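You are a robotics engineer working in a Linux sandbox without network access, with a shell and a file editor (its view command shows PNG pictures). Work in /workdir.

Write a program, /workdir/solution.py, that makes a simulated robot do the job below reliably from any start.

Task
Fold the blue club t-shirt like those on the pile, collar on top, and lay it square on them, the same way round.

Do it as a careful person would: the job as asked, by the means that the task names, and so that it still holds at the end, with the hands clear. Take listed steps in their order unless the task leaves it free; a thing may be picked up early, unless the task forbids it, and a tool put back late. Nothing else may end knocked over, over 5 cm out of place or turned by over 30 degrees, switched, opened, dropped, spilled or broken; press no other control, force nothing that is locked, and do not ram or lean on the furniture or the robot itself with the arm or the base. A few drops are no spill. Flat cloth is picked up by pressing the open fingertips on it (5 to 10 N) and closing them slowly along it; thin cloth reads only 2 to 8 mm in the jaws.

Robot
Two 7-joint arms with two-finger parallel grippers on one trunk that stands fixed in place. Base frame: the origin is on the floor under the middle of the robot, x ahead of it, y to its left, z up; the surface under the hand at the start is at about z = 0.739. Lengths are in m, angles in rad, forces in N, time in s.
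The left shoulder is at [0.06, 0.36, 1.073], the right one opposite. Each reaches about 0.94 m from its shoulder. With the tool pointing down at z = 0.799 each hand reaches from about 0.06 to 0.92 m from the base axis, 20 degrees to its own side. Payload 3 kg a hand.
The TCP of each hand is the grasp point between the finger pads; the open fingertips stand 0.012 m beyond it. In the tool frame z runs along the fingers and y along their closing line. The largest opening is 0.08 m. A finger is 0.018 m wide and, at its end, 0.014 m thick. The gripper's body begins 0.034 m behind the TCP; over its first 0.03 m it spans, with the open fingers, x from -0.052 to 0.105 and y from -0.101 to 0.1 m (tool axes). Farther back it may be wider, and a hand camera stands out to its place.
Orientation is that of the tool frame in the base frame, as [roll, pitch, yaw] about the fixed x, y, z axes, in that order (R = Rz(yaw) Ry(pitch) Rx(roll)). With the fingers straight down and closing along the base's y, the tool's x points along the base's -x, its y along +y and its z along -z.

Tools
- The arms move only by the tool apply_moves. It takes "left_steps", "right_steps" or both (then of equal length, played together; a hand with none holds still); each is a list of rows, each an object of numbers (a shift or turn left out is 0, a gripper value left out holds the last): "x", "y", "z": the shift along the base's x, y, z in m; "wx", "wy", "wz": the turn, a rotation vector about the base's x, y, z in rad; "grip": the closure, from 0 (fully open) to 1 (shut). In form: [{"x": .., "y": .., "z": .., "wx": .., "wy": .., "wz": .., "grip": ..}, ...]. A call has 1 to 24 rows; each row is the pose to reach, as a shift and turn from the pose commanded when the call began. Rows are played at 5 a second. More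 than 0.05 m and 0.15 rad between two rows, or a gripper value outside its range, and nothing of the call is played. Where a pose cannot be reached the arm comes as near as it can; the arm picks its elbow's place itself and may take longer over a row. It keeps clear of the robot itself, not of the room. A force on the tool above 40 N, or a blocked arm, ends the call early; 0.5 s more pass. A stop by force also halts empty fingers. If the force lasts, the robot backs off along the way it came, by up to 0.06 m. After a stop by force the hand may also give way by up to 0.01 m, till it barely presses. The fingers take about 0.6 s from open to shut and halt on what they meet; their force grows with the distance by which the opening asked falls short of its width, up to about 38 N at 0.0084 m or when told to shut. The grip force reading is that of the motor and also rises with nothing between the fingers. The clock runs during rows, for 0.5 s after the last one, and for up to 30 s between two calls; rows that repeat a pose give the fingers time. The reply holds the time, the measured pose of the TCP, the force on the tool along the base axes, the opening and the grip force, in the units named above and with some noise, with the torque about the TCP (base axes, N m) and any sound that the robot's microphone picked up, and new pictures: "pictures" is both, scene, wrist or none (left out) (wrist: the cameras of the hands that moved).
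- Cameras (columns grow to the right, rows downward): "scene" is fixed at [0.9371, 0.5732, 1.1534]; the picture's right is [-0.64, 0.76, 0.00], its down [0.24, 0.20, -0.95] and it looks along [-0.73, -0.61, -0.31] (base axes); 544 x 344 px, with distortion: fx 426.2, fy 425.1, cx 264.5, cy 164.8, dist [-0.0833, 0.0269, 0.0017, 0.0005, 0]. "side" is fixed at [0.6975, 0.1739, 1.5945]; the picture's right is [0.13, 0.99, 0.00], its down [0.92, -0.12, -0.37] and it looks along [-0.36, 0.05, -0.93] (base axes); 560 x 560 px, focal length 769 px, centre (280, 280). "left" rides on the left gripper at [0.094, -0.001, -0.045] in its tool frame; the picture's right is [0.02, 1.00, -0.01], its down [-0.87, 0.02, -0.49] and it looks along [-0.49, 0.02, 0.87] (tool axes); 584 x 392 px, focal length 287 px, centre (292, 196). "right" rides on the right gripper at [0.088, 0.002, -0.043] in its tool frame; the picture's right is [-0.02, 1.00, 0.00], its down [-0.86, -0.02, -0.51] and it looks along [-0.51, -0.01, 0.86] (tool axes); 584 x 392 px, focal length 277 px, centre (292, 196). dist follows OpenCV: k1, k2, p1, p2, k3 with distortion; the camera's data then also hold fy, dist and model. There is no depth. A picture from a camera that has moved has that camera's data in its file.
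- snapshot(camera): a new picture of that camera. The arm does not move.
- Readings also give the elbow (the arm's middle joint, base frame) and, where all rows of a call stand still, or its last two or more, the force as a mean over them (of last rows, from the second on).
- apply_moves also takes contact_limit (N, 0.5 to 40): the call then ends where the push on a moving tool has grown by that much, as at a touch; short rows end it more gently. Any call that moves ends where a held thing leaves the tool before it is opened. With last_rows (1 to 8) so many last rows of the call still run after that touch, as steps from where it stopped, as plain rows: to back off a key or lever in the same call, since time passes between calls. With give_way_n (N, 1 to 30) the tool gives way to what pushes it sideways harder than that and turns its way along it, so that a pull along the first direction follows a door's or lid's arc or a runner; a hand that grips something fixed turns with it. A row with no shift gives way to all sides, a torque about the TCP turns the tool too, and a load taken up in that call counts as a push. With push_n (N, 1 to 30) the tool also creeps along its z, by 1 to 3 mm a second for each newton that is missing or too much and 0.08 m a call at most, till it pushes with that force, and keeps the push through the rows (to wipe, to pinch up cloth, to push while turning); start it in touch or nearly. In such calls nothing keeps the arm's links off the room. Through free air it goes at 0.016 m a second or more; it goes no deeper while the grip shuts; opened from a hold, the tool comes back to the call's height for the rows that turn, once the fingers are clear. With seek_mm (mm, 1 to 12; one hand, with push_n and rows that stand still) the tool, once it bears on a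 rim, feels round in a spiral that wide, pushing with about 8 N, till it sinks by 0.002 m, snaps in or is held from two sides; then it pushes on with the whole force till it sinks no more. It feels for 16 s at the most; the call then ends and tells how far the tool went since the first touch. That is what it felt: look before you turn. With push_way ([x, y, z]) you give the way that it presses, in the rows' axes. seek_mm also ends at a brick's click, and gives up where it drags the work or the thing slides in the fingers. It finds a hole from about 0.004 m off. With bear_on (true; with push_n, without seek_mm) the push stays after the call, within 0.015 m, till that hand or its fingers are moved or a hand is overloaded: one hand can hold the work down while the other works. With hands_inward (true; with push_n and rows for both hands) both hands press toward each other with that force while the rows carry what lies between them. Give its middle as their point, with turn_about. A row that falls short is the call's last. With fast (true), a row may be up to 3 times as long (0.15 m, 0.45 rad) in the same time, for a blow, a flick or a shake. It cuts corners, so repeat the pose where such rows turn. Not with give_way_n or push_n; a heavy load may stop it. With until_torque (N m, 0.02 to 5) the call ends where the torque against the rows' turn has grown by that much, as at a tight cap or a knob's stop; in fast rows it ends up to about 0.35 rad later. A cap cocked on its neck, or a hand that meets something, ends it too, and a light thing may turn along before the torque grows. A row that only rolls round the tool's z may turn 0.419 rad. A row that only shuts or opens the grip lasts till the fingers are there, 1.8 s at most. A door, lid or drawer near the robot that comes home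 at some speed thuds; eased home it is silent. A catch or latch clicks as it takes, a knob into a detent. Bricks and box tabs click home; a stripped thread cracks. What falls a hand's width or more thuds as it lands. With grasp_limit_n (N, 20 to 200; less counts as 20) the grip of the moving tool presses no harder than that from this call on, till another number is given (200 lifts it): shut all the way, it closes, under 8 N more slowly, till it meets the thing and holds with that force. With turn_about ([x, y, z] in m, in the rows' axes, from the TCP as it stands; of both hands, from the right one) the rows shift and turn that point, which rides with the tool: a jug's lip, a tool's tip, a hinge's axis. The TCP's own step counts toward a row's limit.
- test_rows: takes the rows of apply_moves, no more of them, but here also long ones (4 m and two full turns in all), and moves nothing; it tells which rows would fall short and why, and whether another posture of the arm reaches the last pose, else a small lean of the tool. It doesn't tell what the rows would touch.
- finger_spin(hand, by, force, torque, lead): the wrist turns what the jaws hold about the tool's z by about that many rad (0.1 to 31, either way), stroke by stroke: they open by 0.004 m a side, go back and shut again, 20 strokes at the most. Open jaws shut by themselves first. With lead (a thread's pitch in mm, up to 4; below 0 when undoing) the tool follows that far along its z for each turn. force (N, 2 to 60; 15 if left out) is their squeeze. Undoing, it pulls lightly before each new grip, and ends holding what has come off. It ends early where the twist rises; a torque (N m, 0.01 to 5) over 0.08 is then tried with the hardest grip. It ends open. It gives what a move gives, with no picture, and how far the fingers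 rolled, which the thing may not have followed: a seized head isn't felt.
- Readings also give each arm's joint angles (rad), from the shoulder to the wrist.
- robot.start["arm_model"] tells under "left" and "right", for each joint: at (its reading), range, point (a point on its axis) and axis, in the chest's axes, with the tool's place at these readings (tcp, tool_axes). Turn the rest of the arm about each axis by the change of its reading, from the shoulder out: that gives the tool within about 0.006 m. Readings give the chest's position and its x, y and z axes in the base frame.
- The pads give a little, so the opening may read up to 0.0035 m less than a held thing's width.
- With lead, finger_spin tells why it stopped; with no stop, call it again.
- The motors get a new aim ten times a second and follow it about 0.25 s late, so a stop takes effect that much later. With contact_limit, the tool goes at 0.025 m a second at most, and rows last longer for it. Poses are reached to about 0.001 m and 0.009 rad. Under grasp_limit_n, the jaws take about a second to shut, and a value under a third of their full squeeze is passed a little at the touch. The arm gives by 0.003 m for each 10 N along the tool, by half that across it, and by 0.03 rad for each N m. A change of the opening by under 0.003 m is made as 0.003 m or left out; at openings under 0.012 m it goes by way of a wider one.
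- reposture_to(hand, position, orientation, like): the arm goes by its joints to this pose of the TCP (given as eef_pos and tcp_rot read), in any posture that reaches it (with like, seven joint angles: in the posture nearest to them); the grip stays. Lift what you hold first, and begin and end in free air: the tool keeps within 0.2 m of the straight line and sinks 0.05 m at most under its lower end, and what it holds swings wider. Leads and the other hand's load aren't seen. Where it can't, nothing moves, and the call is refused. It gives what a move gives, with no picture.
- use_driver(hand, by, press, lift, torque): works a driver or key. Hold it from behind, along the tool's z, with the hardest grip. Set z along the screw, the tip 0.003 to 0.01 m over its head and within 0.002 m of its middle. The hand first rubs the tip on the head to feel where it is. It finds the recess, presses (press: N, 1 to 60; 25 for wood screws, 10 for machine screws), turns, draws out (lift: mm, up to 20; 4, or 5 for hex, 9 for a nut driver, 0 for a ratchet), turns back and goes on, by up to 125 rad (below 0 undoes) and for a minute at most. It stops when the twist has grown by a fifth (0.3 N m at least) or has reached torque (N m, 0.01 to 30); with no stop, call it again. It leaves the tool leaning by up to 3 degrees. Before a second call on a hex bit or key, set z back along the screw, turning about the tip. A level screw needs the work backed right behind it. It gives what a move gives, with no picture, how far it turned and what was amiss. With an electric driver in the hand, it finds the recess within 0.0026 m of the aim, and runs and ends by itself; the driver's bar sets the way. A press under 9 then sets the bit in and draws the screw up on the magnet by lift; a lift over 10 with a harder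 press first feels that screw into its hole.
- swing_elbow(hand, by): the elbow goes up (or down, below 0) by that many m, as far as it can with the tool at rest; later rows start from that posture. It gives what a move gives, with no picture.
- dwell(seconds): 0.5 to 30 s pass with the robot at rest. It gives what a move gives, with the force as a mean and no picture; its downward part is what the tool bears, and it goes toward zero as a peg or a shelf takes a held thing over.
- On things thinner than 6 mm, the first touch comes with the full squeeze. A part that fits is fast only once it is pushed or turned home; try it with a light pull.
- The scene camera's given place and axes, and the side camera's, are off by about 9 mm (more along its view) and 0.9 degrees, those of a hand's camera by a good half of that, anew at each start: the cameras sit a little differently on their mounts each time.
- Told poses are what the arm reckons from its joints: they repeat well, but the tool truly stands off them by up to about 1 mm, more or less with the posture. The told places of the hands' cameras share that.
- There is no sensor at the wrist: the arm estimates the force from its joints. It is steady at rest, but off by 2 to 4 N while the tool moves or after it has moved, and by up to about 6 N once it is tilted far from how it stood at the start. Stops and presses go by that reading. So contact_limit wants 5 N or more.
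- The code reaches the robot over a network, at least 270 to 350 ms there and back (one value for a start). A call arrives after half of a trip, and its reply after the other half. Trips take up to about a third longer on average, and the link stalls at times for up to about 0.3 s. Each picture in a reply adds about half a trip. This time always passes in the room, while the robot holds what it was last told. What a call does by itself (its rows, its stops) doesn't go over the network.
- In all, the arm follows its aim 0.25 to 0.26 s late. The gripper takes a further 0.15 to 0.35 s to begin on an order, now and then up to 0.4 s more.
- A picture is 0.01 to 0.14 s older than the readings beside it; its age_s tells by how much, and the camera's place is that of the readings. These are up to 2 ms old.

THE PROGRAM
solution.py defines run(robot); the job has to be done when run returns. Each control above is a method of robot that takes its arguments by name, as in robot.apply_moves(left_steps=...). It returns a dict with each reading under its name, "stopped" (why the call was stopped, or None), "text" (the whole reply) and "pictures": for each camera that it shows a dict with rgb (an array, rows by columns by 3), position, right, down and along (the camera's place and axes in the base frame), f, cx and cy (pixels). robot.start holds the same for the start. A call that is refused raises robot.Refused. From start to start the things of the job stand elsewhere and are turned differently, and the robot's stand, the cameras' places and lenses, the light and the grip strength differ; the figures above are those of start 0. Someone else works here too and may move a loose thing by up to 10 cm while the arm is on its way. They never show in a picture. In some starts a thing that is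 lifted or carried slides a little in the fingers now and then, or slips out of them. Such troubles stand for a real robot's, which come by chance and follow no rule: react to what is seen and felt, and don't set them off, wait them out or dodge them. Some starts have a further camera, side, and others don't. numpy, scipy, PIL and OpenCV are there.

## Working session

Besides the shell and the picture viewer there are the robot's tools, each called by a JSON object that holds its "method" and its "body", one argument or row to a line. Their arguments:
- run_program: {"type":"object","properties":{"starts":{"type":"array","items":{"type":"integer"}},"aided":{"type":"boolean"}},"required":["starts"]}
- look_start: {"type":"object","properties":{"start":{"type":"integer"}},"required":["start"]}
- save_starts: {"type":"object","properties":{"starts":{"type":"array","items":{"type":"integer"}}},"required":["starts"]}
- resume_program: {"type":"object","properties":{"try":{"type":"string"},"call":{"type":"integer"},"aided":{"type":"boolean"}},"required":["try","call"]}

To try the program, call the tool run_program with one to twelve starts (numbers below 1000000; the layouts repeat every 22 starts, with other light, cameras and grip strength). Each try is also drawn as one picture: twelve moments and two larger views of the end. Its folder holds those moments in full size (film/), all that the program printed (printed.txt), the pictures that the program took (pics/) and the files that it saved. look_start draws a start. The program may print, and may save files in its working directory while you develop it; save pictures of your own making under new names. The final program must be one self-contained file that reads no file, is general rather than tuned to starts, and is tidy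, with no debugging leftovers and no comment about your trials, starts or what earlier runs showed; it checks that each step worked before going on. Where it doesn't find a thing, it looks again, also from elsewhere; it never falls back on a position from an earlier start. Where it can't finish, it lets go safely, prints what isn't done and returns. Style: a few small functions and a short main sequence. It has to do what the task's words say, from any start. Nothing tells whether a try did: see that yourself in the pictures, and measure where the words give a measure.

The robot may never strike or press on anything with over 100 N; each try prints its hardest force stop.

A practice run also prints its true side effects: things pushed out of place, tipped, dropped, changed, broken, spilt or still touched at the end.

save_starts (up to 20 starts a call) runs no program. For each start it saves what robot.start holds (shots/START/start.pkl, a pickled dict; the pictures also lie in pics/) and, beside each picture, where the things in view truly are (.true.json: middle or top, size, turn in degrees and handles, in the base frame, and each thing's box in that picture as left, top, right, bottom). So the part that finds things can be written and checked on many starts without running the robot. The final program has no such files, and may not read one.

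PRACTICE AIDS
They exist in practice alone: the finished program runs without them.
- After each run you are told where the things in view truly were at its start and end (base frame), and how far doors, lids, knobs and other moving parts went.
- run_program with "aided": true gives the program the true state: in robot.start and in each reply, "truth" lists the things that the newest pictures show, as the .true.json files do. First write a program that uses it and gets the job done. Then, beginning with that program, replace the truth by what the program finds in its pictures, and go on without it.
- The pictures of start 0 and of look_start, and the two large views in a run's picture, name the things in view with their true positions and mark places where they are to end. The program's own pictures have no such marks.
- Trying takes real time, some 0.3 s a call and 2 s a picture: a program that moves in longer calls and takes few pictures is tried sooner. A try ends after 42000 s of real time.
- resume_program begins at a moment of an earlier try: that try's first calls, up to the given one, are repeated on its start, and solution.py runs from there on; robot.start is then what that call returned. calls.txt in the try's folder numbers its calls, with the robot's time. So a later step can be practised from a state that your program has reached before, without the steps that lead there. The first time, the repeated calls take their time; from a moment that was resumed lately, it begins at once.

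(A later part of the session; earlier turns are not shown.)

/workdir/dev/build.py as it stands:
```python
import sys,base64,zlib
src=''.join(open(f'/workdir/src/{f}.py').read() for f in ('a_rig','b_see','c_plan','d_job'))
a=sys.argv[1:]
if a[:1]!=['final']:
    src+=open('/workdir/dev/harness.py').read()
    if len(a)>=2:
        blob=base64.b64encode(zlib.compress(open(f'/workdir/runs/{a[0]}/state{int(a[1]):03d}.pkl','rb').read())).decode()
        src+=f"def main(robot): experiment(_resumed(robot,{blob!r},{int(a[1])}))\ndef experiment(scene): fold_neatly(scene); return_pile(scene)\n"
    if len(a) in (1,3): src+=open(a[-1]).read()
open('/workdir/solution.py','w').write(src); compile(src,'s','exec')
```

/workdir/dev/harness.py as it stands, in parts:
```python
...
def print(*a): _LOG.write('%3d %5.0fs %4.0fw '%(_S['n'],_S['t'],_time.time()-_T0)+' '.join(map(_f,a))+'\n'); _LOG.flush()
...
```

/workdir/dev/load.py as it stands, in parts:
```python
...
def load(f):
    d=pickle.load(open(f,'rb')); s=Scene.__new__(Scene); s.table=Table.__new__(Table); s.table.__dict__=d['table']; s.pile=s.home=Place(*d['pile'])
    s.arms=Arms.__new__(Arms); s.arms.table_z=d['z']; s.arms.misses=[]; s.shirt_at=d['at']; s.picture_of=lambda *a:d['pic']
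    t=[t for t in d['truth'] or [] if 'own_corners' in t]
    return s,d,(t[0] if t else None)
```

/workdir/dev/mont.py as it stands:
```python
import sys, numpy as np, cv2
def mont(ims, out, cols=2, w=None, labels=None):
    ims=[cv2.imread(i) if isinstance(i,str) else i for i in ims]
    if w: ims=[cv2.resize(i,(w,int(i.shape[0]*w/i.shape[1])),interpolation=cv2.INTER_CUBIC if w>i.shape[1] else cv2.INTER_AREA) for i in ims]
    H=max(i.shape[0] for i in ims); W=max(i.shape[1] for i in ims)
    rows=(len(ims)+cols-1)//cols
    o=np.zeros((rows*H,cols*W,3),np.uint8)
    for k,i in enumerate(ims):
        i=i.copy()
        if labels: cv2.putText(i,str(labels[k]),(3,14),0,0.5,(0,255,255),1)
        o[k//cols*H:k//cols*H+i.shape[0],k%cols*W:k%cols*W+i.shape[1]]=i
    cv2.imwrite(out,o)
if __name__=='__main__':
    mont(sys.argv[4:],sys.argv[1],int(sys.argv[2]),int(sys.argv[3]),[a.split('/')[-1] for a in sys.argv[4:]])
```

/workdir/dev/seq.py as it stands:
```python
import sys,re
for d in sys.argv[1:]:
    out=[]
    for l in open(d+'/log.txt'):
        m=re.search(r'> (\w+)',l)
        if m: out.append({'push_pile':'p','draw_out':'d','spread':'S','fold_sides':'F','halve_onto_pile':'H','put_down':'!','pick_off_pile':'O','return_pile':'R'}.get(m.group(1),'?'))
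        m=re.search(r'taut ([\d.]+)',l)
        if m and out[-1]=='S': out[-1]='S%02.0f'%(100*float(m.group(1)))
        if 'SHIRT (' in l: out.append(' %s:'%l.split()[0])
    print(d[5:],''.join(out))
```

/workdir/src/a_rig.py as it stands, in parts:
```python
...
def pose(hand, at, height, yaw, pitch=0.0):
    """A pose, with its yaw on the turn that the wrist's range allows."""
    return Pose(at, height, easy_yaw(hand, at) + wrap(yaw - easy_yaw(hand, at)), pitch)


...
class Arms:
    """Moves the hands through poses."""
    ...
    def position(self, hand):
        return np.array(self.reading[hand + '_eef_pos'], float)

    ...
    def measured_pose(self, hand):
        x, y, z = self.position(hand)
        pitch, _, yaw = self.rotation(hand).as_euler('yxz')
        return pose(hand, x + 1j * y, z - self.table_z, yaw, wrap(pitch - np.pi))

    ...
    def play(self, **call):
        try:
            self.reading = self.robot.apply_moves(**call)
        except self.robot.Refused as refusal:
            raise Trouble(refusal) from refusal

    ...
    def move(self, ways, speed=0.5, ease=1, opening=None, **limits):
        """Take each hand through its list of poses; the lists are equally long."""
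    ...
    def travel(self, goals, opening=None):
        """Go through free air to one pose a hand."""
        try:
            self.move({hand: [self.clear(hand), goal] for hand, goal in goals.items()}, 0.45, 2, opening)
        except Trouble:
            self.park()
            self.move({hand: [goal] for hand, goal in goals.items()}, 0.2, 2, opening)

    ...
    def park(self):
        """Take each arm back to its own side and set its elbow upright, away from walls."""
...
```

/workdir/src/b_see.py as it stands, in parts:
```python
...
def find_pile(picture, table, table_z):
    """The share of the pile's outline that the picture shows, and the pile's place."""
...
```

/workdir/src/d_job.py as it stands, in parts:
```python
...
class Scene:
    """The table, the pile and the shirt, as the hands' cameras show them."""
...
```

```bash
cd /workdir && for d in runs/035*; do grep -E "PUSH|Trace|Error|Trouble" $d/log.txt | cut -c18-200; done
```

```text
PUSH -1 0.300 0.017 (-1 -0 z0.1) (-1 0 z-0.5) (-1 -0 z0.0) (-0 0 z-0.3) (-1 0 z0.2) gap 0.111
PUSH 1 0.300 0.017 (-1 0 z0.1) (-2 -1 z-0.1) (-0 -2 z0.3) (-3 -0 z0.4) (-1 -0 z0.3) gap 0.117
PUSH -1 0.300 0.021 (-2 -0 z-0.1) (-1 0 z-0.4) (-1 0 z-0.2) (0 0 z-0.2) (1 0 z-0.7) gap 0.111
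PUSH 1 0.300 0.021 (-3 1 z1.0) (-5 6 z4.1) (-2 -1 z4.4) STOP gap 0.118
PUSH -1 0.300 0.026 (-1 -0 z0.4) (-6 7 z2.5) (-1 0 z2.0) STOP gap 0.113
PUSH 1 0.300 0.026 (-3 -0 z1.0) (-6 5 z3.0) (-8 14 z7.8) (-5 17 z8.5) (-8 17 z8.3) gap 0.106
PUSH -1 0.500 0.026 (-1 0 z0.3) (-2 0 z0.1) (-7 11 z4.4) (-2 4 z9.1) STOP gap 0.111
PUSH -1 0.500 0.026 (-5 7 z3.2) (-8 13 z6.6) (-2 2 z6.8) STOP gap 0.113
PUSH 1 0.500 0.033 (-2 0 z0.1) (-4 6 z2.9) (-5 4 z2.7) (-5 5 z2.6) (-5 3 z2.8) gap 0.101
PUSH -1 0.500 0.033 (-1 1 z0.6) (-1 -0 z0.9) (-2 2 z0.9) (-2 3 z0.9) (-2 4 z0.5) gap 0.085
Traceback (most recent call last):
(self.reading['stopped'] or 'an arm fell short')
e: stopped in row 8 (right hand): the force on the tool passed its limit at 49 N (the readings are from after the stop); the commanded pose is now the measured one
PUSH -1 0.300 0.017 (-2 -0 z0.7) (-1 0 z0.9) (-1 1 z0.9) (-1 0 z1.0) (-1 1 z0.6) gap 0.111
PUSH 1 0.300 0.017 (-2 1 z1.4) (-4 2 z3.7) (-6 10 z5.4) (-6 12 z6.2) (-7 13 z5.9) gap 0.116
PUSH -1 0.300 0.021 (-1 0 z0.4) (-1 0 z0.3) (-1 -0 z0.1) (-0 -0 z0.3) (-1 -0 z1.0) gap 0.111
PUSH 1 0.300 0.021 (-1 0 z1.2) (-5 4 z3.3) (-3 10 z4.4) (0 -1 z4.2) STOP gap 0.118
PUSH -1 0.300 0.026 (-1 0 z0.5) (-0 0 z2.8) STOP gap 0.114
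PUSH 1 0.300 0.026 (-1 -1 z0.6) (-5 6 z3.0) (-7 11 z6.6) (-8 16 z8.2) (0 1 z8.1) STOP gap 0.107
PUSH -1 0.500 0.026 (-1 -0 z0.1) (-1 -0 z0.5) (-7 12 z5.9) (0 2 z8.1) STOP gap 0.111
PUSH -1 0.500 0.026 (-4 6 z2.9) (0 -1 z4.1) STOP gap 0.116
PUSH -1 0.500 0.033 (-1 3 z1.3) (-3 4 z1.7) (0 6 z1.8) (-5 6 z1.9) (1 2 z1.8) STOP gap 0.017
PUSH 1 0.500 0.033 (-4 9 z-0.4) (2 4 z0.9) STOP gap 0.062
PUSH 1 0.500 0.017 (-1 -2 z-0.3) (-1 -2 z-0.2) (-0 -2 z-0.8) (-3 2 z0.9) (-5 5 z1.8) gap 0.114
PUSH -1 0.500 0.017 (-0 -0 z0.5) (-1 -0 z0.5) (-1 -1 z0.5) (-1 0 z0.9) (0 -0 z0.3) gap 0.117
PUSH 1 0.200 0.019 (-3 -0 z-0.2) (-2 0 z0.3) (-2 1 z0.3) (-2 -1 z-1.1) (-0 -1 z0.3) STOP gap 0.114
PUSH -1 0.200 0.019 (-1 -0 z0.2) (-0 -0 z0.1) (-1 -0 z0.5) (-1 -0 z0.4) (-0 0 z0.6) gap 0.113
```

```bash
cd /workdir && sed -i 's/^VARS=.*/VARS=((0.75,0.017),(0.75,0.021),(0.88,0.021),(-0.04,0.017),(0.0,0.017),(0.65,0.017))/' dev/e20.py && sed -i '1i GRIPPER_HULL=GRIPPER_HULL[[0,1,5,6]]' dev/e20.py && python3 dev/build.py dev/e20.py
```

```text
(no output)
```

{"method": "run_program", "body": {
  "starts": [3,28]
}}

```text
start 3: the program ran to its end; ended at 336 s after 174 calls; force stops 8, the hardest at 40 N; side effects: none; picture: runs/036_start3/film.png
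truly, at the start (base frame, m): blue club t-shirt middle [0.656, -0.022, 0.766], its own corners (two of the hem, then the upper outer ends) [[0.59, 0.024, 0.737], [0.635, -0.045, 0.74], [0.614, -0.098, 0.737], [0.635, 0.08, 0.737]], the middle of its top edge [0.74, -0.08, 0.745], 18% lying open; folded club t-shirt middle [0.563, -0.418, 0.767], turned -85.0 degrees; folded club t-shirt middle [0.577, -0.421, 0.746], turned -88.0 degrees
truly, at the end (base frame, m): blue club t-shirt middle [0.656, -0.022, 0.766], its own corners (two of the hem, then the upper outer ends) [[0.59, 0.024, 0.737], [0.635, -0.045, 0.74], [0.614, -0.098, 0.737], [0.635, 0.08, 0.737]], the middle of its top edge [0.74, -0.08, 0.745], 18% lying open; folded club t-shirt middle [0.545, -0.463, 0.767], turned -107.0 degrees; folded club t-shirt middle [0.562, -0.476, 0.746], turned -106.0 degrees

start 28: the program ran to its end; ended at 335 s after 174 calls; force stops 7, the hardest at 40 N; side effects: club pile was pushed out of place; picture: runs/036_start28/film.png
truly, at the start (base frame, m): blue club t-shirt middle [0.559, -0.063, 0.777], its own corners (two of the hem, then the upper outer ends) [[0.494, -0.016, 0.749], [0.538, -0.086, 0.751], [0.517, -0.139, 0.748], [0.539, 0.04, 0.748]], the middle of its top edge [0.643, -0.121, 0.756], 18% lying open; folded club t-shirt middle [0.522, -0.387, 0.778], turned -79.0 degrees; folded club t-shirt middle [0.534, -0.392, 0.757], turned -82.0 degrees
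truly, at the end (base frame, m): blue club t-shirt middle [0.559, -0.063, 0.776], its own corners (two of the hem, then the upper outer ends) [[0.494, -0.016, 0.749], [0.538, -0.086, 0.751], [0.517, -0.139, 0.748], [0.539, 0.04, 0.748]], the middle of its top edge [0.643, -0.121, 0.756], 18% lying open; folded club t-shirt middle [0.491, -0.49, 0.778], turned -111.0 degrees; folded club t-shirt middle [0.505, -0.502, 0.757], turned -111.0 degrees
```

```bash
cd /workdir && for d in runs/036*; do grep -E "PUSH|Trace|Error|Trouble" $d/log.txt | cut -c18-200; done
```

```text
PUSH -1 0.750 0.017 (-1 1 z-1.1) (-4 7 z0.9) (-0 1 z0.7) STOP gap 0.113
PUSH -1 0.750 0.017 (-3 2 z0.8) (-2 1 z1.5) STOP gap 0.113
PUSH -1 0.750 0.021 (-4 3 z0.3) (-5 8 z2.4) (-9 12 z3.5) (-1 2 z3.7) STOP gap 0.116
PUSH 1 0.750 0.021 (-1 0 z0.0) (-7 7 z2.5) (-9 10 z4.5) (-9 11 z5.6) (-2 -1 z5.5) STOP gap 0.117
PUSH -1 0.880 0.021 (-1 0 z-0.1) (-4 6 z1.7) (-0 2 z2.1) STOP gap 0.118
PUSH 1 0.880 0.021 (-3 0 z-0.7) (-5 2 z1.8) (-6 7 z2.2) (-5 6 z2.1) (-8 7 z1.9) gap 0.119
PUSH -1 -0.040 0.017 (1 -0 z-0.1) (-0 0 z0.3) (0 0 z0.6) (-2 0 z0.5) (-1 0 z0.5) gap 0.114
PUSH 1 -0.040 0.017 (-1 0 z-0.6) (-0 0 z-0.7) (-1 0 z-0.2) (-1 -0 z-0.4) (-1 -0 z-1.0) gap 0.114
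PUSH -1 0.000 0.017 (1 0 z-0.4) (-0 0 z-0.3) (1 -1 z-0.4) (-0 -1 z-0.2) (-1 0 z-0.3) gap 0.113
PUSH 1 0.000 0.017 (-1 -0 z-0.2) (-1 0 z0.0) (-1 -0 z-0.2) (-1 0 z-0.1) (-2 0 z-0.2) gap 0.114
PUSH -1 0.650 0.017 (-2 3 z1.0) (-5 7 z2.6) (-6 11 z3.4) (-0 1 z4.1) STOP gap 0.114
PUSH -1 0.650 0.017 (-3 3 z1.0) (-0 0 z2.2) STOP gap 0.115
PUSH -1 0.750 0.017 (-2 0 z0.2) (-4 5 z2.4) (1 -1 z1.7) STOP gap 0.116
PUSH -1 0.750 0.017 (-2 2 z1.0) (-0 0 z1.9) STOP gap 0.115
PUSH 1 0.750 0.021 (-2 -0 z0.0) (2 -1 z0.7) STOP gap 0.118
PUSH -1 0.750 0.021 (-1 -1 z0.3) (-3 4 z1.6) (-5 8 z2.5) (0 -1 z3.5) STOP gap 0.117
PUSH 1 0.880 0.021 (-1 -2 z0.2) (-3 2 z2.2) (-6 7 z3.3) (-6 8 z4.1) (0 -2 z4.2) STOP gap 0.117
PUSH -1 0.880 0.021 (1 -0 z-0.2) (-3 5 z2.0) (-5 11 z3.5) (0 0 z3.8) STOP gap 0.117
PUSH 1 -0.040 0.017 (-2 -1 z0.0) (-2 1 z-0.2) (-3 -1 z-0.2) (-1 -1 z-1.0) (-3 0 z-0.6) gap 0.115
PUSH -1 -0.040 0.017 (-2 -2 z0.5) (-0 -2 z0.3) (-0 -1 z0.3) (-0 -1 z0.1) (-3 -0 z0.1) gap 0.113
PUSH 1 0.000 0.017 (-2 -0 z-0.3) (-1 -1 z-0.4) (-1 -2 z-0.6) (-1 -1 z-0.1) (-1 -0 z0.1) gap 0.114
PUSH -1 0.000 0.017 (-0 -1 z-0.3) (-2 -1 z0.3) (-1 -1 z-0.2) (-1 -0 z-0.2) (-2 -1 z-0.1) gap 0.112
PUSH 1 0.650 0.017 (-2 0 z1.4) (0 -2 z1.3) STOP gap 0.116
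PUSH 1 0.650 0.017 (-2 1 z1.1) (-7 7 z3.3) (-0 -1 z3.4) STOP gap 0.116
```

```bash
cd /workdir && ls runs/036_start3/film | head -20; python3 -c "
import cv2,glob
ims=[]
for f in ['start0/pics/000_scene.png']:
    im=cv2.imread(f); print(im.shape); cv2.imwrite('v/m.png',cv2.resize(im[0:220,150:544],None,fx=2.5,fy=2.5,interpolation=cv2.INTER_CUBIC))
"
```

```text
00_0s.png
01_21s.png
02_45s.png
03_61s.png
04_85s.png
05_104s.png
06_133s.png
07_158s.png
08_196s.png
09_235s.png
10_296s.png
11_336s.png
(344, 544, 3)
```

View /workdir/v/m.png

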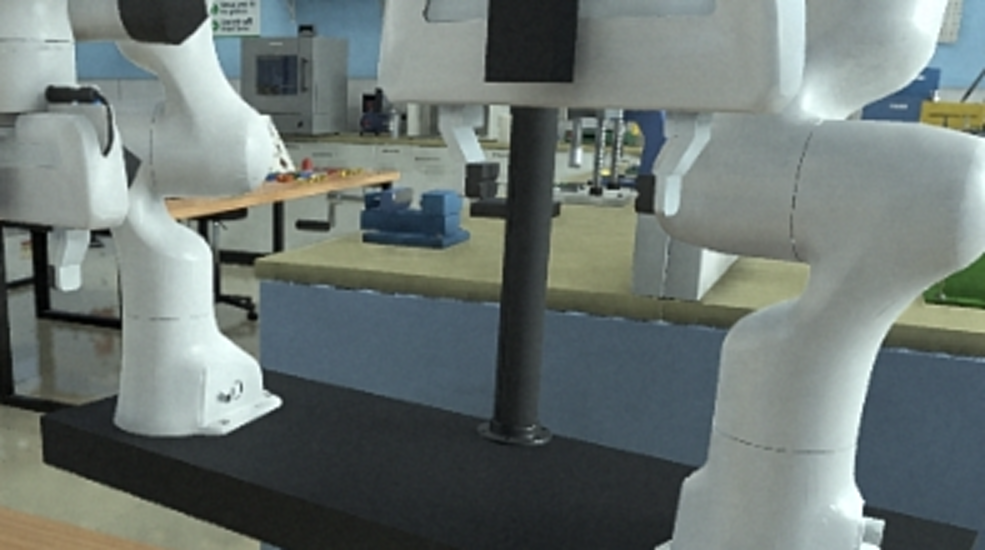

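```bash
cd /workdir && cat > dev/e20.py <<'EOF'
VARS=((0.5,0.017,0.02,0.012,0.1),(0.5,0.017,0.03,0.015,0.1),(0.35,0.016,0.02,0.012,0.1),(0.35,0.016,0.03,0.015,0.1),(0.5,0.017,0.02,0.008,0.05),(0.5,0.02,0.02,0.012,0.1))
def main(robot):
    arms=Arms(robot); scene=Scene(arms)
    for pitch,height,step,back,speed in VARS:
      for rep in range(2):
        p=scene.pile; dy=-1 if p.at.imag>-0.45 else 1
        h=1j*p.way*dy; at=p.at-h*(0.116); P=lambda s:pose('right',at+h*s,height,np.angle(-h),pitch)
        arms.park(); arms.travel({'right':P(-.03)._replace(height=.13)},0.08); o=[]
        arms.move({'right':[P(-.03)]},0.08); z0=arms.position('right')[2]
        try:
            arms.move({'right':[P(s-b) for s in np.arange(step,0.181,step) for b in (0,back)][:-1]},speed)
        except Trouble as t: o.append(str(t)[:18])
        f=arms.reading['right_force']; o.append('(%.0f %.0f z%.1f)'%((complex(*f[:2])/h).real,f[2],1000*(arms.position('right')[2]-z0)))
        tip=complex(*arms.position('right')[:2])
        arms.play(right_steps=[dict(x=-h.real*s,y=-h.imag*s,z=s) for s in (0.01,0.02,0.03)])
        arms.pose['right']=arms.measured_pose('right')
        scene.pile=scene.find_pile([p.at+.16*h])
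        print('PUSH',dy,pitch,height,step,back,speed,' '.join(o),'gap',((scene.pile.at-tip)/h).real)
EOF
python3 dev/build.py dev/e20.py
```

```text
(no output)
```

{"method": "run_program", "body": {
  "starts": [3,28],
  "aided": true
}}

```text
start 3: the program ran to its end; ended at 343 s after 137 calls; force stops 0; side effects: club pile was pushed out of place; picture: runs/037_start3/film.png
truly, at the start (base frame, m): blue club t-shirt middle [0.656, -0.022, 0.766], its own corners (two of the hem, then the upper outer ends) [[0.59, 0.024, 0.737], [0.635, -0.045, 0.74], [0.614, -0.098, 0.737], [0.635, 0.08, 0.737]], the middle of its top edge [0.74, -0.08, 0.745], 18% lying open; folded club t-shirt middle [0.563, -0.418, 0.767], turned -85.0 degrees; folded club t-shirt middle [0.577, -0.421, 0.746], turned -88.0 degrees
truly, at the end (base frame, m): blue club t-shirt middle [0.656, -0.022, 0.766], its own corners (two of the hem, then the upper outer ends) [[0.59, 0.024, 0.737], [0.635, -0.045, 0.74], [0.614, -0.098, 0.737], [0.635, 0.08, 0.737]], the middle of its top edge [0.74, -0.08, 0.745], 18% lying open; folded club t-shirt middle [0.636, -0.407, 0.767], turned -94.0 degrees; folded club t-shirt middle [0.647, -0.414, 0.746], turned -94.0 degrees

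start 28: the program ran to its end; ended at 343 s after 137 calls; force stops 0; side effects: club pile was pushed out of place; picture: runs/037_start28/film.png
truly, at the start (base frame, m): blue club t-shirt middle [0.559, -0.063, 0.777], its own corners (two of the hem, then the upper outer ends) [[0.494, -0.016, 0.749], [0.538, -0.086, 0.751], [0.517, -0.139, 0.748], [0.539, 0.04, 0.748]], the middle of its top edge [0.643, -0.121, 0.756], 18% lying open; folded club t-shirt middle [0.522, -0.387, 0.778], turned -79.0 degrees; folded club t-shirt middle [0.534, -0.392, 0.757], turned -82.0 degrees
truly, at the end (base frame, m): blue club t-shirt middle [0.559, -0.063, 0.777], its own corners (two of the hem, then the upper outer ends) [[0.494, -0.016, 0.749], [0.538, -0.086, 0.751], [0.517, -0.139, 0.748], [0.539, 0.04, 0.748]], the middle of its top edge [0.643, -0.121, 0.756], 18% lying open; folded club t-shirt middle [0.58, -0.367, 0.778], turned -79.0 degrees; folded club t-shirt middle [0.592, -0.369, 0.757], turned -79.0 degrees
```

```bash
cd /workdir && for d in runs/037*; do grep -E "PUSH|Trace|Error|Trouble" $d/log.txt | cut -c18-200; done
```

```text
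PUSH -1 0.500 0.017 0.020 0.012 0.100 (-1 1 z-0.5) gap 0.110
PUSH 1 0.500 0.017 0.020 0.012 0.100 (-5 4 z1.3) gap 0.116
PUSH -1 0.500 0.017 0.030 0.015 0.100 (-1 1 z1.0) gap 0.112
PUSH 1 0.500 0.017 0.030 0.015 0.100 (-7 8 z2.3) gap 0.114
PUSH -1 0.350 0.016 0.020 0.012 0.100 (-1 0 z-0.3) gap 0.110
PUSH 1 0.350 0.016 0.020 0.012 0.100 (-2 -1 z-1.9) gap 0.116
PUSH -1 0.350 0.016 0.030 0.015 0.100 (-1 1 z0.5) gap 0.111
PUSH 1 0.350 0.016 0.030 0.015 0.100 (-2 -1 z-0.9) gap 0.115
PUSH -1 0.500 0.017 0.020 0.008 0.050 (-3 -0 z-0.5) gap 0.114
PUSH 1 0.500 0.017 0.020 0.008 0.050 (-5 7 z2.4) gap 0.114
PUSH -1 0.500 0.020 0.020 0.012 0.100 (-3 6 z1.7) gap 0.112
PUSH 1 0.500 0.020 0.020 0.012 0.100 (-5 5 z3.1) gap 0.115
PUSH -1 0.500 0.017 0.020 0.012 0.100 (-2 1 z-1.0) gap 0.110
PUSH 1 0.500 0.017 0.020 0.012 0.100 (-4 3 z3.2) gap 0.115
PUSH -1 0.500 0.017 0.030 0.015 0.100 (-0 0 z0.6) gap 0.112
PUSH 1 0.500 0.017 0.030 0.015 0.100 (-5 7 z3.2) gap 0.115
PUSH -1 0.350 0.016 0.020 0.012 0.100 (-0 -1 z0.2) gap 0.110
PUSH 1 0.350 0.016 0.020 0.012 0.100 (-3 3 z1.7) gap 0.116
PUSH -1 0.350 0.016 0.030 0.015 0.100 (-1 -1 z-0.5) gap 0.111
PUSH 1 0.350 0.016 0.030 0.015 0.100 (-4 4 z0.0) gap 0.116
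PUSH -1 0.500 0.017 0.020 0.008 0.050 (-1 -1 z0.4) gap 0.113
PUSH 1 0.500 0.017 0.020 0.008 0.050 (-4 6 z1.9) gap 0.114
PUSH -1 0.500 0.020 0.020 0.012 0.100 (-4 6 z4.5) gap 0.112
PUSH 1 0.500 0.020 0.020 0.012 0.100 (-4 4 z1.5) gap 0.114
```

```bash
cd /workdir && cat dev/looks.py dev/load.py dev/sub.py; grep -h STACK runs/032*/log.txt -H | sed -E 's/runs\///; s/\/log.txt://' | cut -c1-170; ls runs/032*/look*stack*
```

```text
import sys,glob,pickle,re
sys.path.insert(0,'/workdir/dev')
from mont import mont
exec(''.join(open(f'/workdir/src/{f}.py').read() for f in ('a_rig','b_see')))
# usage: looks.py cols px halfsize files...
cols,px,half=int(sys.argv[1]),int(sys.argv[2]),float(sys.argv[3]); ims=[];lab=[]
for f in sys.argv[4:]:
    d=pickle.load(open(f,'rb')); s=np.linspace(half,-half,px); GRID=d['at']+np.add.outer(s,1j*s)
    im=np.nan_to_num(top_view(d['pic'],d['z']+(0.008 if 'shirt' in f else 0.042))).astype('u1')[...,::-1].copy()
    P=lambda z:(int((half-(z-d['at']).imag)/2/half*px),int((half-(z-d['at']).real)/2/half*px))
    for c in d.get('corners',[]): cv2.circle(im,P(c),1,(255,255,255),-1)
    for t in d['truth'] or []:
        if 'own_corners' in t:
            for q,c in zip(t['own_corners']+[t['neck']],[(0,0,255),(0,0,255),(0,255,0),(0,255,0),(0,255,255)]): cv2.circle(im,P(complex(*q[:2])),3,c,1)
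            if 'pile' in f or px>=400: cv2.polylines(im,[np.array([P(complex(*q[:2])) for q in t['corners']])],True,(255,255,255),1)
        elif 'pile' in f and t['name'].startswith('fold'):
            cv2.polylines(im,[np.array([P(complex(*t['centre'][:2])+np.exp(1j*np.radians(t['yaw']))*(a*.1075+b*.122j)) for a,b in ((1,1),(1,-1),(-1,-1),(-1,1))])],True,(255,0,255),1)
    ims.append(im); lab.append(re.sub(r'.*start(\d+)/look(\d+).*',r'\1:\2',f))
mont(ims,'/workdir/v/m.png',cols,None,lab)
import pickle,glob,re,sys
sys.path.insert(0,'/workdir/dev')
from mont import mont
exec(''.join(open(f'/workdir/src/{f}.py').read() for f in ('a_rig','b_see','c_plan','d_job')))
def load(f):
    d=pickle.load(open(f,'rb')); s=Scene.__new__(Scene); s.table=Table.__new__(Table); s.table.__dict__=d['table']; s.pile=s.home=Place(*d['pile'])
    s.arms=Arms.__new__(Arms); s.arms.table_z=d['z']; s.arms.misses=[]; s.shirt_at=d['at']; s.picture_of=lambda *a:d['pic']
    t=[t for t in d['truth'] or [] if 'own_corners' in t]
    return s,d,(t[0] if t else None)
def sub(f,*pairs):
    s=open(f).read()
    for a,b in pairs:
        assert s.count(a)==1,(f,a,s.count(a))
        s=s.replace(a,b)
    open(f,'w').write(s)
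032_start12246   655s 3240w STACK True -0.121 0.126 -0.112 0.108 W [0.191 0.207 0.217 0.218] fill 0.906 [P[(0.026,0.000) 1]] [0.079]
032_start12261   686s 3294w STACK True -0.121 0.127 -0.115 0.105 W [0.193 0.208 0.217 0.218] fill 0.905 [P[(0.027,-0.003) 0]] [0.079]
032_start13280   703s 3475w STACK False -0.120 0.143 -0.107 0.116 W [0.189 0.204 0.221 0.222] fill 0.889 [P[(0.025,-0.001) -0]] [0.089]
032_start13518  1310s 5461w STACK False -0.116 0.147 -0.149 0.102 W [0.190 0.214 0.238 0.250] fill 0.826 [P[(0.028,-0.019) -2]] [0.088]
032_start15204   534s 2634w STACK False -0.117 0.127 -0.114 0.125 W [0.187 0.206 0.226 0.239] fill 0.860 [P[(0.035,-0.003) 4]] [0.079]
032_start15456  1170s 5047w STACK False -0.117 0.144 -0.104 0.120 W [0.199 0.209 0.218 0.224] fill 0.901 [P[(0.030,0.009) 7]] [0.084]
032_start16190   480s 2265w STACK True -0.123 0.125 -0.118 0.113 W [0.195 0.213 0.229 0.229] fill 0.890 [P[(0.022,-0.002) 3]] [0.079]
032_start16216   538s 2350w STACK False -0.125 0.123 -0.126 0.106 W [0.197 0.213 0.229 0.229] fill 0.899 [P[(0.022,-0.007) 0]] [0.079]
032_start17420  1042s 4664w STACK False -0.128 0.136 -0.107 0.121 W [0.200 0.215 0.224 0.218] fill 0.875 [P[(0.016,0.013) 6]] [0.085]
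032_start28218   553s 2544w STACK False -0.117 0.136 -0.139 0.127 W [0.193 0.220 0.257 0.266] fill 0.815 [P[(0.026,-0.010) 5]] [0.079]
032_start28419  1087s 4594w STACK True -0.122 0.125 -0.101 0.116 W [0.200 0.206 0.217 0.214] fill 0.913 [P[(0.024,-0.006) 6]] [0.074]
032_start3237   594s 2768w STACK True -0.114 0.135 -0.109 0.114 W [0.199 0.208 0.218 0.222] fill 0.913 [P[(0.033,-0.012) -1]] [0.077]
032_start3265   652s 2867w STACK True -0.120 0.129 -0.108 0.116 W [0.204 0.210 0.223 0.222] fill 0.920 [P[(0.027,-0.012) 1]] [0.077]
032_start33212   554s 2295w STACK True -0.119 0.130 -0.105 0.114 W [0.189 0.200 0.215 0.217] fill 0.892 [P[(0.027,0.001) 6]] [0.082]
032_start33238   610s 2398w STACK True -0.120 0.125 -0.110 0.109 W [0.190 0.200 0.216 0.216] fill 0.902 [P[(0.023,-0.003) 3]] [0.082]
runs/032_start12/look245_stack_pile.pkl
runs/032_start12/look260_stack_pile.pkl
runs/032_start13/look279_stack_pile.pkl
runs/032_start13/look517_stack_pile.pkl
runs/032_start15/look203_stack_pile.pkl
runs/032_start15/look455_stack_pile.pkl
runs/032_start16/look189_stack_pile.pkl
runs/032_start16/look215_stack_pile.pkl
runs/032_start17/look419_stack_pile.pkl
runs/032_start28/look217_stack_pile.pkl
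runs/032_start28/look418_stack_pile.pkl
runs/032_start3/look236_stack_pile.pkl
runs/032_start3/look264_stack_pile.pkl
runs/032_start33/look211_stack_pile.pkl
runs/032_start33/look237_stack_pile.pkl
```

```bash
cd /workdir && python3 dev/looks.py 4 330 0.18 runs/032_start12/look245* runs/032_start13/look279* runs/032_start13/look517* runs/032_start15/look203* runs/032_start15/look455* runs/032_start16/look189* runs/032_start17/look419* runs/032_start28/look217* runs/032_start28/look418* runs/032_start3/look236* runs/032_start33/look211* runs/032_start33/look237*; python3 - <<'EOF'
import pickle
d=pickle.load(open('/workdir/runs/032_start12/look245_stack_pile.pkl','rb'))
for t in d['truth']: print(t)
EOF
```

```text
{'name': 'blue club t-shirt', 'centre': [0.633, -0.232, 0.8], 'corners': [[0.721, -0.109, 0.802], [0.507, -0.157, 0.804], [0.534, -0.343, 0.798], [0.757, -0.324, 0.795]], 'top_z': 0.823, 'own_corners': [[0.728, -0.179, 0.798], [0.73, -0.282, 0.791], [0.69, -0.191, 0.812], [0.688, -0.249, 0.796]], 'lies_open': 0.28, 'neck': [0.75, -0.21, 0.786]}
```

View /workdir/v/m.png

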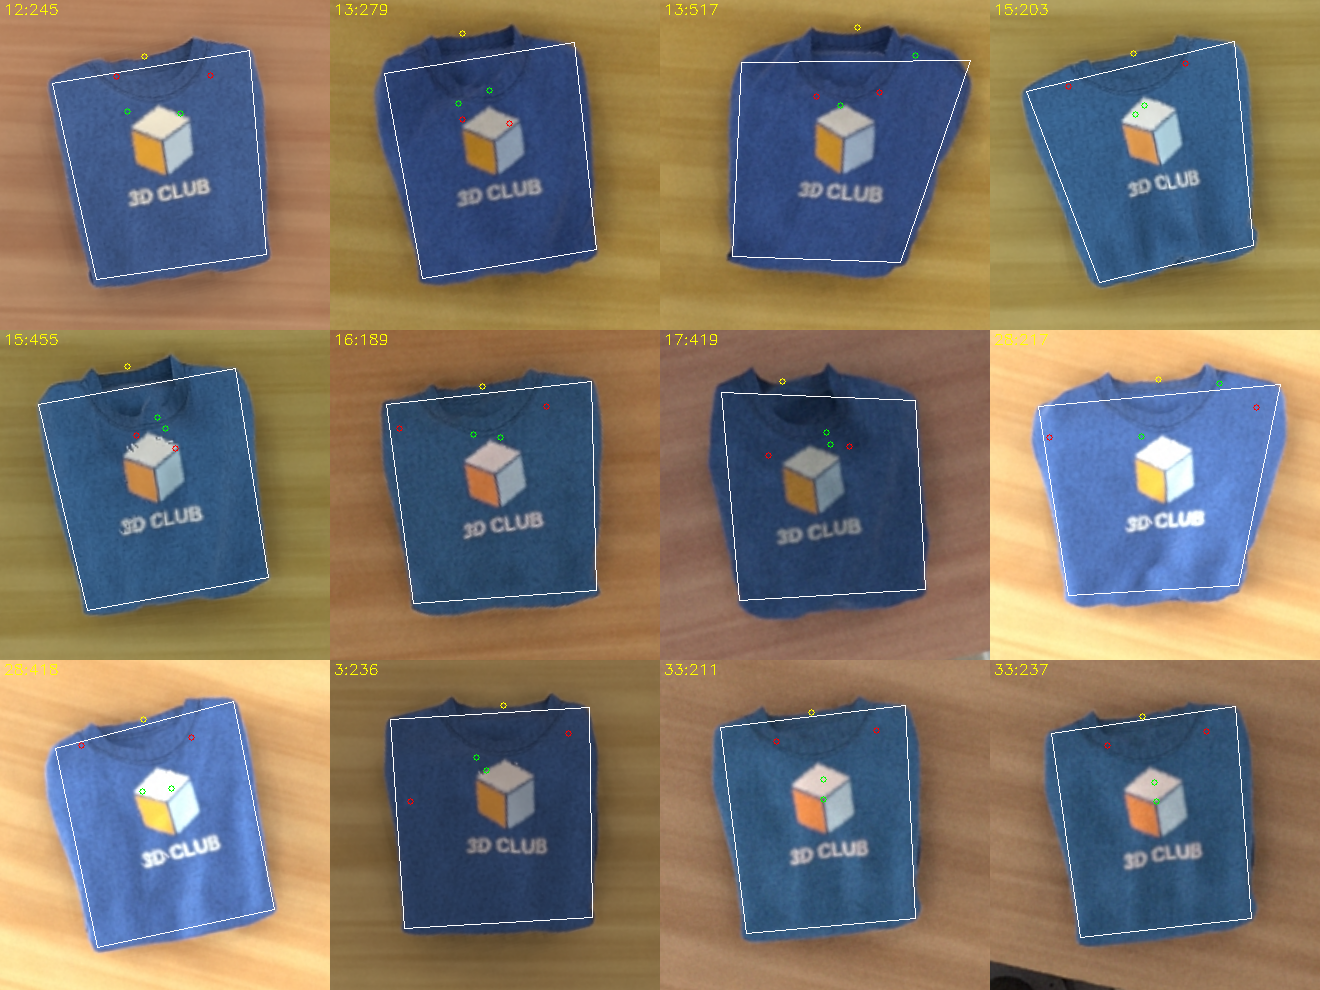

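```bash
cd /workdir && cat dev/t8.py; python3 dev/t8.py runs/032*; grep -n "SIDE_PINCH\|STRIP_WIDTH" src/*.py
```

```text
exec(open('dev/load.py').read())
for dd in sys.argv[1:]:
    L=open(dd+'/log.txt').read().split('\n'); back=None; on=False
    for l in L:
        if '> fold_sides' in l: on=True
        m=re.search(r'back (-?\d+) ',l)
        if on and m: back=np.exp(1j*np.radians(int(m.group(1))))
        if on and 'SHIRT (' in l:
            on=False; s,d,t=load('%s/look%03d_shirt.pkl'%(dd,int(l.split()[0]))); sh=s.find_shirt()
            if not sh.logo: print(dd,'no logo'); continue
            ways = sh.logo.way * np.exp(1j * np.linspace(-0.2, 0.2, 81))
            way = ways[np.ptp((sh.ring / ways[:, None]).imag, axis=1).argmin()]
            r=(sh.ring-sh.logo.at)/way; sg=np.sign((back/way).imag); y=r.imag*sg
            o=' | '.join('%4.0f %4.0f'%(1e3*y[abs(r.real-x)<.015].min(),1e3*y[abs(r.real-x)<.015].max()) for x in (0.05,-0.143,-0.29))
            hc=sorted(((np.array([complex(*q[:2]) for q in t['own_corners'][:2]])-sh.logo.at)/way).imag*sg*1e3) if t else [0,0]
            print('%-14s'%dd[5:],l.split()[0].rjust(3),'back %4.0f'%np.degrees(np.angle(back)),o,'| hem %4.0f %4.0f'%tuple(hc),'ptp %.3f len %.3f %.3f fill %.2f'%(np.ptp(y),r.real.min(),r.real.max(),sh.area/np.ptp(y)/np.ptp(r.real)),bool(sh.strip()))
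032_start10    193 back  -45 -110   86 | -109   94 | -107   75 | hem  -46  -15 ptp 0.206 len -0.324 0.131 fill 0.90 False
032_start12    216 back  125 -103  100 |  -93  108 |  -97  108 | hem  -47   40 ptp 0.214 len -0.380 0.107 fill 0.91 True
032_start13    250 back  130 -102  101 |  -91  103 |  -93   79 | hem  -33    4 ptp 0.206 len -0.334 0.115 fill 0.89 True
032_start13    477 back  -50 -115   91 | -114   88 | -114   63 | hem  -55  -25 ptp 0.207 len -0.345 0.128 fill 0.90 True
032_start14    225 back  -40 -133   70 | -108   81 | -123   76 | hem -105   26 ptp 0.214 len -0.366 0.112 fill 0.86 False
032_start15    174 back  -50 -115   96 |  -93   97 | -106   91 | hem  -78   13 ptp 0.213 len -0.376 0.110 fill 0.88 True
032_start15    426 back  130 -110   96 | -106   98 | -102   78 | hem  -44  -23 ptp 0.210 len -0.346 0.111 fill 0.91 True
032_start16    160 back  -40 -108   93 |  -90  111 |  -93  115 | hem -118   63 ptp 0.224 len -0.360 0.111 fill 0.86 True
032_start17    177 back  135 -132   78 | -116   95 | -124   70 | hem  -98   35 ptp 0.227 len -0.347 0.120 fill 0.85 False
032_start17    389 back  135 -118   87 | -106   96 | -105   79 | hem  -64   44 ptp 0.215 len -0.335 0.114 fill 0.89 True
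032_start28    177 back  -50 -118   90 | -108   90 | -111   88 | hem -109   44 ptp 0.209 len -0.361 0.115 fill 0.92 True
032_start28    389 back  -50 -112   89 | -108   97 | -115   96 | hem  -82   36 ptp 0.222 len -0.386 0.110 fill 0.88 True
032_start3     196 back  -40 -113   82 | -113   93 | -115   93 | hem -102   42 ptp 0.210 len -0.366 0.117 fill 0.91 True
032_start33    155 back  -45 -108   93 | -100   98 | -101  101 | hem  -74   30 ptp 0.209 len -0.375 0.117 fill 0.92 True
src/a_rig.py:36:STRIP_WIDTH = 0.205                     # with the sides folded under
src/a_rig.py:37:SIDE_PINCH = 0.092                      # from the shirt's middle line; the fold rolls out a little farther
src/c_plan.py:113:        cost += np.min([room.side_grasps(hand, tail + back * (1j * side * SIDE_PINCH - 0.04),
src/c_plan.py:114:                                         middle + back * 1j * side * SIDE_PINCH) + lays[0][0]
src/c_plan.py:159:    held = middle - back * STRIP_WIDTH / 2
src/c_plan.py:164:    grips = np.array(edge_grips(Place(middle, way), STRIP_WIDTH, home))
src/d_job.py:229:        fold = 0.5j * side * STRIP_WIDTH
```

```bash
cd /workdir && python3 dev/seq.py runs/032*; grep -h SHIRT runs/032_start14/log.txt | awk '{print $1,$7,$11,$13}' | tr '\n' ';'
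```

```text
032_start10  27:d 43:d 59:d 75:d 91:S55 113:S51 134:S31 153:S31 172:F 193:d 209:d 225:d 241:d 257:d 273:d 289:Sd 313:d 329:d 345:d 361:d 377:d 393:d 409:d 425:S55
032_start12  27:d 43:d 59:d 75:d 91:S55 114:S31 132:S55 155:S50 177:S31 196:F 216:Hp 230:Rp
032_start13  27:d 43:d 59:d 75:S55 95:d 111:d 127:Sd 151:S48 171:S47 191:S31 210:S31 229:F 250:Hp 264:Od 312:p 329:p 346:d 362:d 378:d 394:S55 417:S48 438:S31 457:F 477:Hpp 502:Od
032_start14  28:p 45:p 62:d 78:d 94:d 110:d 126:d 142:S55 165:S45 186:S31 205:F 225:d 241:d 257:d 273:d 289:d
032_start15  27:d 43:d 59:d 75:d 91:S55 114:S51 135:S31 154:F 174:Hp 188:Od 235:p 252:d 268:d 284:d 300:d 316:SS55 347:S51 367:S31 386:S31 406:F 426:Hp 440:Od 487:p 504:S31
032_start16  27:p 44:d 60:d 76:S55 99:S51 120:S31 139:F 160:Hp 174:Rpp
032_start17  27:p 44:p 61:d 77:d 93:S51 117:S28 137:S28 157:F 177:d 193:d 209:d 225:d 241:d 257:d 273:d 289:d 305:S55 328:S51 349:S31 368:F 389:Hp 403:Od 452:p 469:p 486:d 502:d 518:S50
032_start18  28:p 45:d 61:Sd 85:d
032_start20  28:d 44:d
032_start28  28:p 45:d 61:d 77:d 93:S55 117:S31 137:S31 157:F 177:Hpp 202:Od 250:p 267:d 283:d 299:S55 323:S51 349:S31 369:F 389:Hp 403:Rpppppp
032_start3  27:d 43:d 59:d 75:S55 98:S51 119:S31 137:S31 156:S31 176:F 196:Hpp 221:Rpp
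032_start33  27:p 44:d 60:d 76:S55 97:S51 118:S31 136:F 155:Hp! 171:Hpp 196:Rpp
28 0.029 13.080 0.242;45 0.029 13.399 0.243;62 0.029 13.076 0.242;78 0.058 5.779 0.460;94 0.062 4.246 0.476;110 0.058 4.660 0.403;126 0.051 5.390 0.437;142 0.071 5.192 0.524;165 0.092 3.987 0.552;186 0.117 2.236 0.535;205 0.156 3.254 0.549;225 0.088 17.739 0.496;241 0.051 50.036 0.492;257 0.060 5.745 0.463;273 0.052 7.137 0.468;289 0.070 7.942 0.486;print('SHIRT',r.middle,'area',r.area,'up',r.face_up,'hem',min([r.hem_misfit(p) p t[0]['lies_open']); ;
```

```bash
cd /workdir && python3 dev/looks.py 7 200 0.36 runs/032_start14/look*shirt.pkl runs/032_start20/look*shirt.pkl
```

```text
(no output)
```

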